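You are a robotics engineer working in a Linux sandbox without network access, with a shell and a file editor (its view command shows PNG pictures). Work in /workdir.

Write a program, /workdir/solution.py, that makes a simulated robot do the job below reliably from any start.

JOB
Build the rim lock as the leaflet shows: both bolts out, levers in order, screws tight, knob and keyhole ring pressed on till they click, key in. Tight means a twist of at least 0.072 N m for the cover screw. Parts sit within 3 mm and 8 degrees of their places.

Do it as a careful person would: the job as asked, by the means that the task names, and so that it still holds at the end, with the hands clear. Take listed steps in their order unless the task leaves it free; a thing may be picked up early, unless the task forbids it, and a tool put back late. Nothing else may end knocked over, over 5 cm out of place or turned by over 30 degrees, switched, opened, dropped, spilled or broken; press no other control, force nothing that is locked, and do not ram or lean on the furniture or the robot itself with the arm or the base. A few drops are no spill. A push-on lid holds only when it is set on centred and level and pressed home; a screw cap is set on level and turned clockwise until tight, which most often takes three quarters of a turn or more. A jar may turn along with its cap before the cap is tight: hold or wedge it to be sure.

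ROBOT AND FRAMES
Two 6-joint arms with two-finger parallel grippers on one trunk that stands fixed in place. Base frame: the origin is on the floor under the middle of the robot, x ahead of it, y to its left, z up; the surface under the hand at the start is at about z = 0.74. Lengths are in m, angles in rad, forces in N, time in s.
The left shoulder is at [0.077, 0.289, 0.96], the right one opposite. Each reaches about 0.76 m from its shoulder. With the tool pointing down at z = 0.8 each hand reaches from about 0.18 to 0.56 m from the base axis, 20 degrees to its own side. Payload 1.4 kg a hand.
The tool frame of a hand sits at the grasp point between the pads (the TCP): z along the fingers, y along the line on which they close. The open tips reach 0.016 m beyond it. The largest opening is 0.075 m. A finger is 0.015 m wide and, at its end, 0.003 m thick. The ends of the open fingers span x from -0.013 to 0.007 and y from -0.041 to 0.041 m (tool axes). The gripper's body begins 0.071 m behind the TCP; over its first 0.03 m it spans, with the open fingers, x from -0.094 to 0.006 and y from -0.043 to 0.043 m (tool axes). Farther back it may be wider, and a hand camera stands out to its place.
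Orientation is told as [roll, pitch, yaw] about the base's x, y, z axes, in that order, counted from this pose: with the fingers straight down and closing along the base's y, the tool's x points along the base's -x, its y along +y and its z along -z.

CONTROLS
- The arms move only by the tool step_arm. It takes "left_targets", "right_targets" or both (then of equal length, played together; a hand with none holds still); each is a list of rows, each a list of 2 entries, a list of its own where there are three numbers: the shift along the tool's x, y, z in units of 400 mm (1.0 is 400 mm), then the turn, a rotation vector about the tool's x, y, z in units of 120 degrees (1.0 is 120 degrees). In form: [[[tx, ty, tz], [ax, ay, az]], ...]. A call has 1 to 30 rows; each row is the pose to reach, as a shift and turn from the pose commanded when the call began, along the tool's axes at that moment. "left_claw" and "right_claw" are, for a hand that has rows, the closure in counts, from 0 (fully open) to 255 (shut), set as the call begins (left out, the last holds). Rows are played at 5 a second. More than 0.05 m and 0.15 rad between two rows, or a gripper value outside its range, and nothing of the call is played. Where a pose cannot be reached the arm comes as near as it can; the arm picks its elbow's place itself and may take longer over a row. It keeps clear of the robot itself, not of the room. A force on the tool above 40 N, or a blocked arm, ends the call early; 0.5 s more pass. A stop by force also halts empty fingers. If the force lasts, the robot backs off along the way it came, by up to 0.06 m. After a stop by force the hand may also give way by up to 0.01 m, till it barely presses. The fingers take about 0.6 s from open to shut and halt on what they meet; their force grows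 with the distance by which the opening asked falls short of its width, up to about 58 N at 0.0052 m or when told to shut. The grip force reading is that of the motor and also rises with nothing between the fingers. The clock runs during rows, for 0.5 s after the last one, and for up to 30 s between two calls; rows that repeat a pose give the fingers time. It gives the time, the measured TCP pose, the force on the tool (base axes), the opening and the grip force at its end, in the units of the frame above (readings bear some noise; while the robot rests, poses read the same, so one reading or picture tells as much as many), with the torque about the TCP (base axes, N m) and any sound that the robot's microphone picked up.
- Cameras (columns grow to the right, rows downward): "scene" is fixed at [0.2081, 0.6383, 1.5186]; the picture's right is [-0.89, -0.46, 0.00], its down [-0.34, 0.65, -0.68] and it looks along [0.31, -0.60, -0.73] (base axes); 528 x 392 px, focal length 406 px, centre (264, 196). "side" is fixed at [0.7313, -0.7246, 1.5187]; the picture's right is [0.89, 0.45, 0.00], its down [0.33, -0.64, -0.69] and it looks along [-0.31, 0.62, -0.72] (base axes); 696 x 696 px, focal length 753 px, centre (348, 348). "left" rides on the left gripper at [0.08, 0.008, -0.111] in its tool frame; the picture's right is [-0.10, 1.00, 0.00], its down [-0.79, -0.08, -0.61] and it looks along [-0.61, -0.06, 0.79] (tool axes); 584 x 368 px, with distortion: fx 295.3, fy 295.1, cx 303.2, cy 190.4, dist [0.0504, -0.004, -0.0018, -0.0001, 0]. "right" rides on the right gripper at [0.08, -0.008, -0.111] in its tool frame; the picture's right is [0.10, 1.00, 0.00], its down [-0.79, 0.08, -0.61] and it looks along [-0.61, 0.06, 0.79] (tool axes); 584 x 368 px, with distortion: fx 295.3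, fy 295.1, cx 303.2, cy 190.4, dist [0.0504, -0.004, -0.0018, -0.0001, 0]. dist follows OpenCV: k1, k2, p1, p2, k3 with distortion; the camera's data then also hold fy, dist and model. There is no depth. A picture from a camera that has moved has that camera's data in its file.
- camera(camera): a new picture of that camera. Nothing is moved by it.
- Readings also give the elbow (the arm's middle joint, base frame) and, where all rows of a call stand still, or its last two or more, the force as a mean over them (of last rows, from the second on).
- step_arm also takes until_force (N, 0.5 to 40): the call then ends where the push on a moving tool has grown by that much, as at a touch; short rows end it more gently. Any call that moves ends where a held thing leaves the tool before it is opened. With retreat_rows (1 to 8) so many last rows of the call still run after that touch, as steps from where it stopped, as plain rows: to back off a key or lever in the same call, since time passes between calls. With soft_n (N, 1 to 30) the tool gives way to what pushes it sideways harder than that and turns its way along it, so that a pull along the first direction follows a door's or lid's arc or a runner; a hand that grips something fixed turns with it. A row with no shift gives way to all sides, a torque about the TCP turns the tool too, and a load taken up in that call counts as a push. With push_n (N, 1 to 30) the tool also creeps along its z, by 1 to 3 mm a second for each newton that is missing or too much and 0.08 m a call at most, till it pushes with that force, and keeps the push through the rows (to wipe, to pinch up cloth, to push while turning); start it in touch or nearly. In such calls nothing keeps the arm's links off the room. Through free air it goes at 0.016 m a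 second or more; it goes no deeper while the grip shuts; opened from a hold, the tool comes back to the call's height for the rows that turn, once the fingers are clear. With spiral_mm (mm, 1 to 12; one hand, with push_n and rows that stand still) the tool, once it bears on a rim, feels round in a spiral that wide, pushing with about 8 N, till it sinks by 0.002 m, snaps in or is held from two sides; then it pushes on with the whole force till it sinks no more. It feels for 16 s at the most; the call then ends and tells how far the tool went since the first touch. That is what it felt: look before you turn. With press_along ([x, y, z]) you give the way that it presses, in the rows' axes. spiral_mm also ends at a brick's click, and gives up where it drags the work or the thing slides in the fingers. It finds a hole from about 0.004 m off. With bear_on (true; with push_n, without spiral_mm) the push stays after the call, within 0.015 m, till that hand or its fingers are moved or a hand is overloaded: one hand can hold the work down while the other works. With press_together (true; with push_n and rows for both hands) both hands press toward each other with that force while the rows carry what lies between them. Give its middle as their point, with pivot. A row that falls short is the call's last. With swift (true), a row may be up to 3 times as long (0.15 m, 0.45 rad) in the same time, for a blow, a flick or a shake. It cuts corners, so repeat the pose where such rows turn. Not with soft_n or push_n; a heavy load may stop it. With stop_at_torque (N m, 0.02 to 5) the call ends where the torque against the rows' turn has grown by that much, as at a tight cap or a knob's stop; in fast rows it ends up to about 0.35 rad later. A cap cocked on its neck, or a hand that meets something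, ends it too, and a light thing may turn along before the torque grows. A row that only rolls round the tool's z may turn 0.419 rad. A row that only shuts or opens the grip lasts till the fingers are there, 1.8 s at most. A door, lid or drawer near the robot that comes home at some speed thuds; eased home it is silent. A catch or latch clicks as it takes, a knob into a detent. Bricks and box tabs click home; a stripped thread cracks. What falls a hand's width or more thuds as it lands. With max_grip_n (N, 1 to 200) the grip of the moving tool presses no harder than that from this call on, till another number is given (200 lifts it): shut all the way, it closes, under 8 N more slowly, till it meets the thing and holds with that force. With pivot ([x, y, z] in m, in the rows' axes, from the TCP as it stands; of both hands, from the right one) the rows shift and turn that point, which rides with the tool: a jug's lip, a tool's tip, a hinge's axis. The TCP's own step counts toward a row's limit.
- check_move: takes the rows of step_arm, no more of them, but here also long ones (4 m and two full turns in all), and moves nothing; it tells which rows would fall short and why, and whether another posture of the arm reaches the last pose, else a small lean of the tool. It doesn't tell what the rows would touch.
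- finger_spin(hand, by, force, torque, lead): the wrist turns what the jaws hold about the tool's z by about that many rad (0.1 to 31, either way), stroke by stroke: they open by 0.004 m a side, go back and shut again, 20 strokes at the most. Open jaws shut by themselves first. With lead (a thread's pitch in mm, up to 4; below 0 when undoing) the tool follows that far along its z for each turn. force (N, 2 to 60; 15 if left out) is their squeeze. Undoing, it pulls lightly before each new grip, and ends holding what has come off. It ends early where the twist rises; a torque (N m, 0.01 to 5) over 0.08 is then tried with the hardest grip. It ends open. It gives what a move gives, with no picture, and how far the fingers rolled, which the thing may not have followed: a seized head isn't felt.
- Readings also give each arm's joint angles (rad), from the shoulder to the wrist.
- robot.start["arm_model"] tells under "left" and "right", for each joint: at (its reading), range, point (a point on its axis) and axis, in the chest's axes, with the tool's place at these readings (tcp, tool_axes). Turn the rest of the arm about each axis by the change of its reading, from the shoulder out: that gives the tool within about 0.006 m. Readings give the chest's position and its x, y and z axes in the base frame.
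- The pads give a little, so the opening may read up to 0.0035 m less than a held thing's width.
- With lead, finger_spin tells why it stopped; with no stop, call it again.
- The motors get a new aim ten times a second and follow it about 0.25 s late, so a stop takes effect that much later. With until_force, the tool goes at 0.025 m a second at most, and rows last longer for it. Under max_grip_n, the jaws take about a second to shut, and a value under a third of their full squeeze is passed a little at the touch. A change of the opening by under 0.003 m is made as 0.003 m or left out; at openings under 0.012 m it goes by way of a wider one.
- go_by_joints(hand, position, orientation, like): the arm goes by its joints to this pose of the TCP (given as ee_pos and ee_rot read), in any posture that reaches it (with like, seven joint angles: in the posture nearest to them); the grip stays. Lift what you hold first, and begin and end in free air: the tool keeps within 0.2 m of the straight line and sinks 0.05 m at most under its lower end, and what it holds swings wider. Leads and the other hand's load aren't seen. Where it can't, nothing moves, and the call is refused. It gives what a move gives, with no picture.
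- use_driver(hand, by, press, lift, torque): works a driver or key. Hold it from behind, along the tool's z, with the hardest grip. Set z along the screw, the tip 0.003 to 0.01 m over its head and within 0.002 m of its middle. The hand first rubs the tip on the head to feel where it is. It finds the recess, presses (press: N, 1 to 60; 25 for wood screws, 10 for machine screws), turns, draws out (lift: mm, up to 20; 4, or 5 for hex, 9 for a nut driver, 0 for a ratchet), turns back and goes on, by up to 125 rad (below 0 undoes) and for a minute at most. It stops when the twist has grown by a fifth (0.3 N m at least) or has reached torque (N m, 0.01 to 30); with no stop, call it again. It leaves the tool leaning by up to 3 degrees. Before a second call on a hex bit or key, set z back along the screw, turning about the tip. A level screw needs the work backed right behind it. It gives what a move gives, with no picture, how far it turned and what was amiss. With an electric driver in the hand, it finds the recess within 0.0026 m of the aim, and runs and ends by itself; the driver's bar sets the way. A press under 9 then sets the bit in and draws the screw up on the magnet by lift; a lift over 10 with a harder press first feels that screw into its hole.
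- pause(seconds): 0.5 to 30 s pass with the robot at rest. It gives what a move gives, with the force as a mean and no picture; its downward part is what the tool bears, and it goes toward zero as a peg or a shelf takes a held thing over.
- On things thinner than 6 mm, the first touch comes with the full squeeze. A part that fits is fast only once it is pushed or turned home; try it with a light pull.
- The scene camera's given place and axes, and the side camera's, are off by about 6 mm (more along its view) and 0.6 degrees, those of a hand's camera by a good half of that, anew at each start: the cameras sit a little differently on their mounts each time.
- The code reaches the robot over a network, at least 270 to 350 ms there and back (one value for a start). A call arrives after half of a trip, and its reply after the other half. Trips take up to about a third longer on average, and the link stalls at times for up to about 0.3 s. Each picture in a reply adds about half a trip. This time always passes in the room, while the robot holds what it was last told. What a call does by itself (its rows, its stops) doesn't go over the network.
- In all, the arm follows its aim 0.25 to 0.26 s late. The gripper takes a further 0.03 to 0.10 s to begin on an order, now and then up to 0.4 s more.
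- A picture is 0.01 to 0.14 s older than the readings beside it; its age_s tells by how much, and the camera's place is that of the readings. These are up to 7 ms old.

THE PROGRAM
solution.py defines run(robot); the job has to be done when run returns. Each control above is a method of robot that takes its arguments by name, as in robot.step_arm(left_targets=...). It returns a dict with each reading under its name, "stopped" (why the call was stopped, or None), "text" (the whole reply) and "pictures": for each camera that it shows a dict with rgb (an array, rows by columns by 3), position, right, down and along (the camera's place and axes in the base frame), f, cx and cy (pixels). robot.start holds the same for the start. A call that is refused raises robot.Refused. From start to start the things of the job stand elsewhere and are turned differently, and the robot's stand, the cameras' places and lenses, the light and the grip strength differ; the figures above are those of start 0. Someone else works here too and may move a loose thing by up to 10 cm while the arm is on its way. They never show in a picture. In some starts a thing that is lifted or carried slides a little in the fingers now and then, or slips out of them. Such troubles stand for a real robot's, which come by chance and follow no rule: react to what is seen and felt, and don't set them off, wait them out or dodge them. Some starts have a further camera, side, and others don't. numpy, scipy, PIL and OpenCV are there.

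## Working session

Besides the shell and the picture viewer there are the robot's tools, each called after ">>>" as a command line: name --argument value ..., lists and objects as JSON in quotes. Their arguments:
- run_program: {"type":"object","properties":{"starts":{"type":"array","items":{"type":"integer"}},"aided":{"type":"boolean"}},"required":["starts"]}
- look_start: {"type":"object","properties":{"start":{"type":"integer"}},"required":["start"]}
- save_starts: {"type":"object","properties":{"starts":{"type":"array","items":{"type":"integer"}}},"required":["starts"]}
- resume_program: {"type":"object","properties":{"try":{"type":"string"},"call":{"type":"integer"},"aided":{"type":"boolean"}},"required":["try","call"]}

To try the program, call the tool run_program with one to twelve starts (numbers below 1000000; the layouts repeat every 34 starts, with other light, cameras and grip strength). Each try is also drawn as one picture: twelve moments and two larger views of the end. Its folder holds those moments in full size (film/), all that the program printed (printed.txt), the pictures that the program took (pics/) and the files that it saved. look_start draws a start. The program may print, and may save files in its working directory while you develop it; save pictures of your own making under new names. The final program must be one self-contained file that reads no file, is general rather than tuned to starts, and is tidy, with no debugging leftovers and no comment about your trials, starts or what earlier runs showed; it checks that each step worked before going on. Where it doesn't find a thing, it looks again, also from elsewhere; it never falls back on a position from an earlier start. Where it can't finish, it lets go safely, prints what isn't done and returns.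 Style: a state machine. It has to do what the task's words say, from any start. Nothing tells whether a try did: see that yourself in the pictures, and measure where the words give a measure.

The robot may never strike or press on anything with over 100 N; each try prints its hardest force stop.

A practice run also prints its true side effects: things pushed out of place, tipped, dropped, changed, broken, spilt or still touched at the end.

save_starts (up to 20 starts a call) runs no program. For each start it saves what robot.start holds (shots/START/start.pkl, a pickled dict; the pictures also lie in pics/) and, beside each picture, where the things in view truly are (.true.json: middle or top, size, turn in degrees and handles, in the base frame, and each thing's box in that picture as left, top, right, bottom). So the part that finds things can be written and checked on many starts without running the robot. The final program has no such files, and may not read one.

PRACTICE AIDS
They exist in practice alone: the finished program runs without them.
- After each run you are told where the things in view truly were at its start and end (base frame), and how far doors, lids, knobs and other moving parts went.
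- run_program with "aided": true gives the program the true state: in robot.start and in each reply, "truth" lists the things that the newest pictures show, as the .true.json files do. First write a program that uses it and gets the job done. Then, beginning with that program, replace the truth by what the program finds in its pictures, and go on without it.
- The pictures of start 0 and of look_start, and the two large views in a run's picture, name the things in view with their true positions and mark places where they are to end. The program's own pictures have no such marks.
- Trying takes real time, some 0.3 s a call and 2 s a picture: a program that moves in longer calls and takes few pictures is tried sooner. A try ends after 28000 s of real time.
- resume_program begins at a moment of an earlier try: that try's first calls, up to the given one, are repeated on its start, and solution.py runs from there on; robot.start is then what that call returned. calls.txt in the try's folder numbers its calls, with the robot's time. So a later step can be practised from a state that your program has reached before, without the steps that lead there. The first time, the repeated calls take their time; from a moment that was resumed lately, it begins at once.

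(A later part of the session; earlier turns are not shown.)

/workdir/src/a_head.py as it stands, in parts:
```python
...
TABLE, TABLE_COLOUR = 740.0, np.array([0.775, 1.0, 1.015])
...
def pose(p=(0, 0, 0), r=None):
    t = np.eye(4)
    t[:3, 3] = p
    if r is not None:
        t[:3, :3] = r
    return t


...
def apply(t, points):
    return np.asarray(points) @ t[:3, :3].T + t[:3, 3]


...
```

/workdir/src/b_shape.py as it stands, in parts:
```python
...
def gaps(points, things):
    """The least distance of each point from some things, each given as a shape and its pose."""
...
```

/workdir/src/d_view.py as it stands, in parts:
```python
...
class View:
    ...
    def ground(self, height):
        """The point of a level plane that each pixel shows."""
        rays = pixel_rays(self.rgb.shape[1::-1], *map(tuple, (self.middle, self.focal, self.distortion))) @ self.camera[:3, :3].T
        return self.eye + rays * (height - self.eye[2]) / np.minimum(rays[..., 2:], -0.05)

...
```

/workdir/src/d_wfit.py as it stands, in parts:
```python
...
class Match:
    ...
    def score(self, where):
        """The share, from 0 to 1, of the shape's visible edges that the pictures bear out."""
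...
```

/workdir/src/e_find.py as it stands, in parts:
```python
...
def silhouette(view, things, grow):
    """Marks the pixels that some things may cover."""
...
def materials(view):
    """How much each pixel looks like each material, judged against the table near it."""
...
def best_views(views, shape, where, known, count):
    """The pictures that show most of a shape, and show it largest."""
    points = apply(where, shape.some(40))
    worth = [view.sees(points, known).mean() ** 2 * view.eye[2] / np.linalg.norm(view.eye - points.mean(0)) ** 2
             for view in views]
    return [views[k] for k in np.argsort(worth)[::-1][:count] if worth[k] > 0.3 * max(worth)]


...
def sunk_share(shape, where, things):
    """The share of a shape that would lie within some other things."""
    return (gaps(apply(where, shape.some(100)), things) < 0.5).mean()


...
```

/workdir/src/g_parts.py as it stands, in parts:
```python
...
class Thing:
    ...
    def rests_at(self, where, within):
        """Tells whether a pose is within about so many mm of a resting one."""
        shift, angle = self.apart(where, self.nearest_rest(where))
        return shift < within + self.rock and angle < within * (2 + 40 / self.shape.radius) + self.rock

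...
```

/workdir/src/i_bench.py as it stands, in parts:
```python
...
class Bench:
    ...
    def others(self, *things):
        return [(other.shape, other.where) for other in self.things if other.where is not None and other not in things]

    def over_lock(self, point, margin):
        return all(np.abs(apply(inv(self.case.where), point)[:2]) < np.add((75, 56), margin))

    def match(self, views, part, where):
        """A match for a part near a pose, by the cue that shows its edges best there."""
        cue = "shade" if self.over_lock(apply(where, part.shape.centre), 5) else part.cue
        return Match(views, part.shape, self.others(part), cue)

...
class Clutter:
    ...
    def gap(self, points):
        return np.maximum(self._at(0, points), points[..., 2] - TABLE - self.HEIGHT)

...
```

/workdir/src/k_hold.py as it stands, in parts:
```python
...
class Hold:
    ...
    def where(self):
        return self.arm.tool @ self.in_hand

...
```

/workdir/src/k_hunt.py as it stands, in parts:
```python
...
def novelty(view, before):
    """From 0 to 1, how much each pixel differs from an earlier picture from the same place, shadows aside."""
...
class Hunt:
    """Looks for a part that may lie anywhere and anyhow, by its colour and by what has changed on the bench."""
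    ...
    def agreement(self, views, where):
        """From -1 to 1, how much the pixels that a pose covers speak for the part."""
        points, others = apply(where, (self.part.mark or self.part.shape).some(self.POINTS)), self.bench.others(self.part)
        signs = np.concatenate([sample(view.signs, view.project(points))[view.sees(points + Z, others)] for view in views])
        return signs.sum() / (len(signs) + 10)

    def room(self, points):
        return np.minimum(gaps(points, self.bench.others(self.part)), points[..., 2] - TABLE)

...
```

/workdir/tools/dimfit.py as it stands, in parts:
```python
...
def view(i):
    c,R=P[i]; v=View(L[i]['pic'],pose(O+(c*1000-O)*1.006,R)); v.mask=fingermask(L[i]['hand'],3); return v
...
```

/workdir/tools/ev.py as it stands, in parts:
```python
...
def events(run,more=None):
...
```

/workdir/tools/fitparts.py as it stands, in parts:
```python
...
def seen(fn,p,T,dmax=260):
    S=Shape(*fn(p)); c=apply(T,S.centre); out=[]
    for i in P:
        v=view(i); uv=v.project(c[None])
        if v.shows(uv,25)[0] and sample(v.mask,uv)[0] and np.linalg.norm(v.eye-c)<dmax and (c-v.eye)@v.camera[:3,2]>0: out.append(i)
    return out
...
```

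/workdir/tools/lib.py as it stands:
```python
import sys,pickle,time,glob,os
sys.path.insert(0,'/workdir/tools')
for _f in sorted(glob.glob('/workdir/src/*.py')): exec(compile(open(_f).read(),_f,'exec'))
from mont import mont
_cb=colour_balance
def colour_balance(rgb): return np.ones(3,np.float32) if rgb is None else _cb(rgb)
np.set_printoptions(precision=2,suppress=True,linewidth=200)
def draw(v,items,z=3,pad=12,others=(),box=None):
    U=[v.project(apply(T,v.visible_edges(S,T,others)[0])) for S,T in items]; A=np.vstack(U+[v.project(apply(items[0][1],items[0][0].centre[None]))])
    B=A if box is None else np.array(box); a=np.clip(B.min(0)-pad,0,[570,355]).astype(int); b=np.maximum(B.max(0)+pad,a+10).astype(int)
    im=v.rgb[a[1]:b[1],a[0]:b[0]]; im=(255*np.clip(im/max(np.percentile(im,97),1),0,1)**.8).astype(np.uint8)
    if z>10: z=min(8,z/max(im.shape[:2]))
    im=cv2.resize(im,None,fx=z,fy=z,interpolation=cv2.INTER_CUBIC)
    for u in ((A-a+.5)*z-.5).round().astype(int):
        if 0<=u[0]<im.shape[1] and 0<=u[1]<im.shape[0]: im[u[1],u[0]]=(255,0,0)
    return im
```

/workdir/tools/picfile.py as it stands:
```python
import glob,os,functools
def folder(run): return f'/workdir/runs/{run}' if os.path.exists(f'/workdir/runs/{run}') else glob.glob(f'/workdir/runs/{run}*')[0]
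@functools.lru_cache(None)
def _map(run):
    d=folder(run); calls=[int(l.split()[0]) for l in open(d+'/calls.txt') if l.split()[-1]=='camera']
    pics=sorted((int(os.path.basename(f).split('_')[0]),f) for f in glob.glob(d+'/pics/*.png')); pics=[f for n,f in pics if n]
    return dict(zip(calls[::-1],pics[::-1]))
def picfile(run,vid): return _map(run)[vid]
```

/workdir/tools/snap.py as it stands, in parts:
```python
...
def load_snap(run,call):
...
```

```bash
cd /workdir && export OMP_NUM_THREADS=1 && cat > tools/examfeat.py <<'E'
"""features of the best fit of each examine, and of each check, under old and new signs"""
from ev import *
import re
from snap import load_snap
def signs(H,view,before,mirror):
    bench,part=H.bench,H.part
    view.materials=view.materials or materials(view)
    table,free,own=(view.materials[n] for n in ('table','free',part.colour))
    table*=1-own*(part.colour=='green')
    if mirror: table*=~silhouette(view,bench.others(part),0)
    unlike=[t for t in bench.things if part.colour in ('red','green','blue') or (t is not bench.case and part.colour in ('brass','yellow') and t.colour in ('dark','steel'))]
    known=silhouette(view,bench.others(part),2)|(bench.clutter.gap(view.ground(TABLE+3))<3)
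    pro,con=np.where(known,own*~silhouette(view,bench.others(part,*unlike),2),1-table),table
    if before and before.scene[part] is not None:
        stale=[(t.shape,th) for t,th in before.scene.items() if th is not None and (t is part or not np.array_equal(th,t.where))]
        stale+=[(t.shape,t.where) for t,th in before.scene.items() if t.where is not None and t is not part and not np.array_equal(th,t.where)]
        fresh,changed=~silhouette(view,stale,3),novelty(view,before)
        pro=np.where(fresh,changed*(1-table),pro); con=np.maximum(con,fresh*(1-0.7*own))
    return (free*(pro-(1-pro)*con)).astype(np.float32)
rows=[]
for f in sorted(sum((glob.glob('/workdir/runs/%s*'%a) for a in sys.argv[2:]),[])):
    run=os.path.basename(f); more=[]; V,F=events(run,more); L=open(f+'/log.txt').read()
    snaps=sorted(int(os.path.basename(s)[:-4]) for s in glob.glob(f+'/snap/*.pkl'))
    job=load_snap(run,snaps[-1]); B=job.bench
    adds={}; items=[]; seen=[]
    for e,VV in more:
        if e[0]=='add': adds[e[2]]=(e,VV)
        elif e[5]:
            s,w=max(e[5],key=lambda x:x[0]); c=apply(w,B.named[e[1]].shape.centre)
            if s<B.named[e[1]].least_score or sum(n==e[1] and np.linalg.norm(c-o)<15 for n,o in seen)>=2 or len(seen)>24: continue
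            seen.append((e[1],c)); items.append(('ex',e[1],e[2],s,w,e[6]))
    for o in F:
        if len(o.views)==2 and o.views[0].vid in adds and adds[o.views[0].vid][0][1] in ('spring','spindle','key'):
            items.append(('ck',adds[o.views[0].vid][0][1],[v.vid for v in o.views],o.score,o.found,o.call))
    for kind,name,vids,s,w,call in items:
        part=B.named[name]
        for t in B.things: t.where=adds[vids[-1]][0][5][t.name]
        part.where=None; H=Hunt(B,part); c=apply(w,part.shape.centre)
        old=[v for v in vids if adds[v][0][3]]; close=[v for v in vids if not adds[v][0][3]][-2:] if kind=='ex' else []
        get=lambda v:adds[v][1][v]
        rev=best_views([get(v) for v in old],part.shape,pose(c),[],2 if not B.over_lock(c,40) else 3) if old else []
        views=[get(v) for v in close]+rev; bef={}
        for v in rev:
            e,VV=adds[v.vid]; b=VV[e[3]]; b.scene={t:e[4][t.name] for t in B.things}; bef[v]=b
        A=[]
        for mirror in (0,1):
            for v in views: v.signs=signs(H,v,bef.get(v),mirror)
            A.append(H.agreement(views,w)); 
        Ar=H.agreement(rev,w) if rev else 0
        now,then=(B.match(side,part,w).score(w) for side in (rev,[bef[v] for v in rev])) if rev else (0,0)
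        skin=apply(w,part.shape.skin)
        print('%s %s %-12s %4d (%4.0f %4.0f %3.0f) s %.2f old %5.2f new %5.2f rev %5.2f now %.2f gain %5.2f rest %d room %4.1f sunk %.2f clut %.2f near %4.1f'%(run[-4:],kind,name,call,*c,s,*A,Ar,now,now-then,part.rests_at(w,3),H.room(skin).min(),sunk_share(part.shape,w,B.others(part)),(B.clutter.gap(skin)<3).mean(),gaps(skin,B.others(part)).min()),flush=True)
        for v in views+list(bef.values()): v._rgb=None; v.materials=None; v.signs=None
E
time timeout 560 python3 tools/examfeat.py - 051_ > /tmp/feat.txt; grep " ck " /tmp/feat.txt | sort -k3,3 -s | cut -c1-105
```

```text
1021 ck key          1307 ( 425  -84 795) s 0.53 old  0.76 new  0.77 rev  0.77 now 0.50 gain  0.45 rest 0
1021 ck spindle      1091 ( 480 -134 779) s 0.41 old  0.36 new  0.52 rev  0.52 now 0.41 gain  0.38 rest 0
1021 ck spring        643 ( 498  -49 762) s 0.38 old  0.79 new  0.82 rev  0.82 now 0.38 gain -0.02 rest 0
1023 ck spring        540 ( 457 -107 763) s 0.88 old  0.63 new  0.65 rev  0.65 now 0.88 gain  0.72 rest 0Traceback (most recent call last):
  File "/workdir/tools/examfeat.py", line 50, in <module>
    now,then=(B.match(side,part,w).score(w) for side in (rev,[bef[v] for v in rev])) if rev else (0,0)
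    ^^^^^^^^
  File "/workdir/tools/examfeat.py", line 50, in <genexpr>
    now,then=(B.match(side,part,w).score(w) for side in (rev,[bef[v] for v in rev])) if rev else (0,0)
              ~~~~~~~~~~~~~~~~~~~~~~~~~~^^^
  File "/workdir/src/d_wfit.py", line 78, in score
    found += view.edge_offsets(uv, normals, 0.7, self.cue)[1] @ np.minimum(lengths, 1.5) * self.ribbing(view, where)
             ~~~~~~~~~~~~~~~~~^^^^^^^^^^^^^^^^^^^^^^^^^^^^
  File "/workdir/src/d_view.py", line 141, in edge_offsets
    profile = sum(self.contrast(line + s * along, across, cue) for s in (-1, 0, 1)) / 3
              ~~~^^^^^^^^^^^^^^^^^^^^^^^^^^^^^^^^^^^^^^^^^^^^^^^^^^^^^^^^^^^^^^^^^^
  File "/workdir/src/d_view.py", line 141, in <genexpr>
    profile = sum(self.contrast(line + s * along, across, cue) for s in (-1, 0, 1)) / 3
                  ~~~~~~~~~~~~~^^^^^^^^^^^^^^^^^^^^^^^^^^^^^^^
  File "/workdir/src/d_view.py", line 106, in contrast
    xx, xy, yy = np.moveaxis(sample(self.slopes(cue, coarse), uv), -1, 0)
                                    ~~~~~~~~~~~^^^^^^^^^^^^^
  File "/workdir/src/d_view.py", line 99, in slopes
    gx, gy = (cv2.Scharr(image, cv2.CV_32F, *d) / 32 for d in ((1, 0), (0, 1)))
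    ^^^^^^
  File "/workdir/src/d_view.py", line 99, in <genexpr>
    gx, gy = (cv2.Scharr(image, cv2.CV_32F, *d) / 32 for d in ((1, 0), (0, 1)))
              ~~~~~~~~~~^^^^^^^^^^^^^^^^^^^^^^^
cv2.error: OpenCV(4.12.0) /io/opencv/modules/imgproc/src/filter.simd.hpp:3096: error: (-213:The function/feature is not implemented) Unsupported combination of buffer format (=14), and destination format (=13) in function 'getLinearColumnFilter'


real	0m25.280s
user	0m24.376s
sys	0m0.518s
```

```bash
grep " ex " /tmp/feat.txt | sed 's/ ex / /; s/  */ /g'
```

```text
1021 deadbolt 193 ( 300 -34 753) s 0.74 old 0.84 new 0.84 rev 0.90 now 0.47 gain 0.41 rest 0 room -1.4 sunk 0.00 clut 0.00 near 12.0
1021 green lever 356 ( 617 90 751) s 0.51 old 0.84 new 0.84 rev 0.83 now 0.42 gain 0.34 rest 0 room -0.5 sunk 0.15 clut 0.33 near -0.5
1021 green lever 395 ( 614 91 753) s 0.49 old 0.85 new 0.85 rev 0.86 now 0.46 gain 0.36 rest 0 room -0.5 sunk 0.00 clut 0.32 near -0.5
1023 white lever 397 ( 410 -79 771) s 0.64 old 0.22 new 0.22 rev 0.37 now 0.51 gain 0.44 rest 0 room 0.5 sunk 0.00 clut 0.00 near 0.5
1023 spring 558 ( 458 -108 757) s 0.79 old 0.26 new 0.27 rev 0.45 now 0.41 gain 0.29 rest 0 room -0.5 sunk 0.41 clut 0.00 near -0.5
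1023 spring 576 ( 458 -108 757) s 0.75 old 0.25 new 0.26 rev 0.43 now 0.51 gain 0.37 rest 0 room -0.5 sunk 0.42 clut 0.00 near -0.5
1025 yellow lever 286 ( 439 89 795) s 0.28 old -0.26 new -0.26 rev -0.75 now 0.12 gain -0.01 rest 0 room 1.7 sunk 0.00 clut 0.00 near 1.7
1025 yellow lever 444 ( 407 68 779) s 0.38 old -0.11 new -0.11 rev -0.22 now 0.17 gain -0.01 rest 0 room -0.5 sunk 0.22 clut 0.00 near -0.5
1025 yellow lever 642 ( 406 82 771) s 0.29 old -0.09 new -0.09 rev -0.18 now 0.32 gain 0.01 rest 0 room -0.6 sunk 0.08 clut 0.00 near -0.5
1025 yellow lever 661 ( 754 -267 817) s 0.32 old -0.25 new -0.25 rev -0.98 now 0.22 gain -0.02 rest 0 room 12.0 sunk 0.00 clut 0.00 near 12.0
1025 yellow lever 980 ( 516 51 765) s 0.46 old -0.50 new -0.50 rev -0.98 now 0.06 gain 0.00 rest 0 room -0.6 sunk 0.02 clut 0.00 near -0.5
1025 yellow lever 1155 ( 221 -237 737) s 0.29 old -0.09 new -0.09 rev -0.98 now 0.20 gain -0.01 rest 0 room -9.4 sunk 0.00 clut 0.41 near 12.0
1025 yellow lever 1316 ( 523 115 782) s 0.30 old -0.46 new -0.46 rev -0.92 now 0.10 gain -0.03 rest 0 room -0.5 sunk 0.02 clut 0.00 near -0.5
1025 yellow lever 1647 ( 390 78 756) s 0.71 old 0.00 new 0.00 rev 0.00 now 0.67 gain 0.23 rest 1 room 0.5 sunk 0.00 clut 0.00 near 0.5
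1025 yellow lever 2087 ( 453 84 789) s 0.32 old -0.38 new -0.38 rev -0.76 now 0.13 gain -0.02 rest 0 room -0.5 sunk 0.00 clut 0.00 near -0.5
1025 yellow lever 2341 ( 407 83 778) s 0.35 old -0.02 new -0.02 rev -0.04 now 0.24 gain 0.01 rest 0 room -0.5 sunk 0.02 clut 0.00 near -0.5
1025 yellow lever 2435 ( 454 82 789) s 0.32 old -0.36 new -0.36 rev -0.71 now 0.14 gain -0.02 rest 0 room -0.5 sunk 0.02 clut 0.00 near -0.5
1029 green lever 369 ( 604 103 756) s 0.62 old 0.82 new 0.82 rev 0.81 now 0.37 gain 0.25 rest 1 room 0.5 sunk 0.00 clut 0.00 near 0.5
```

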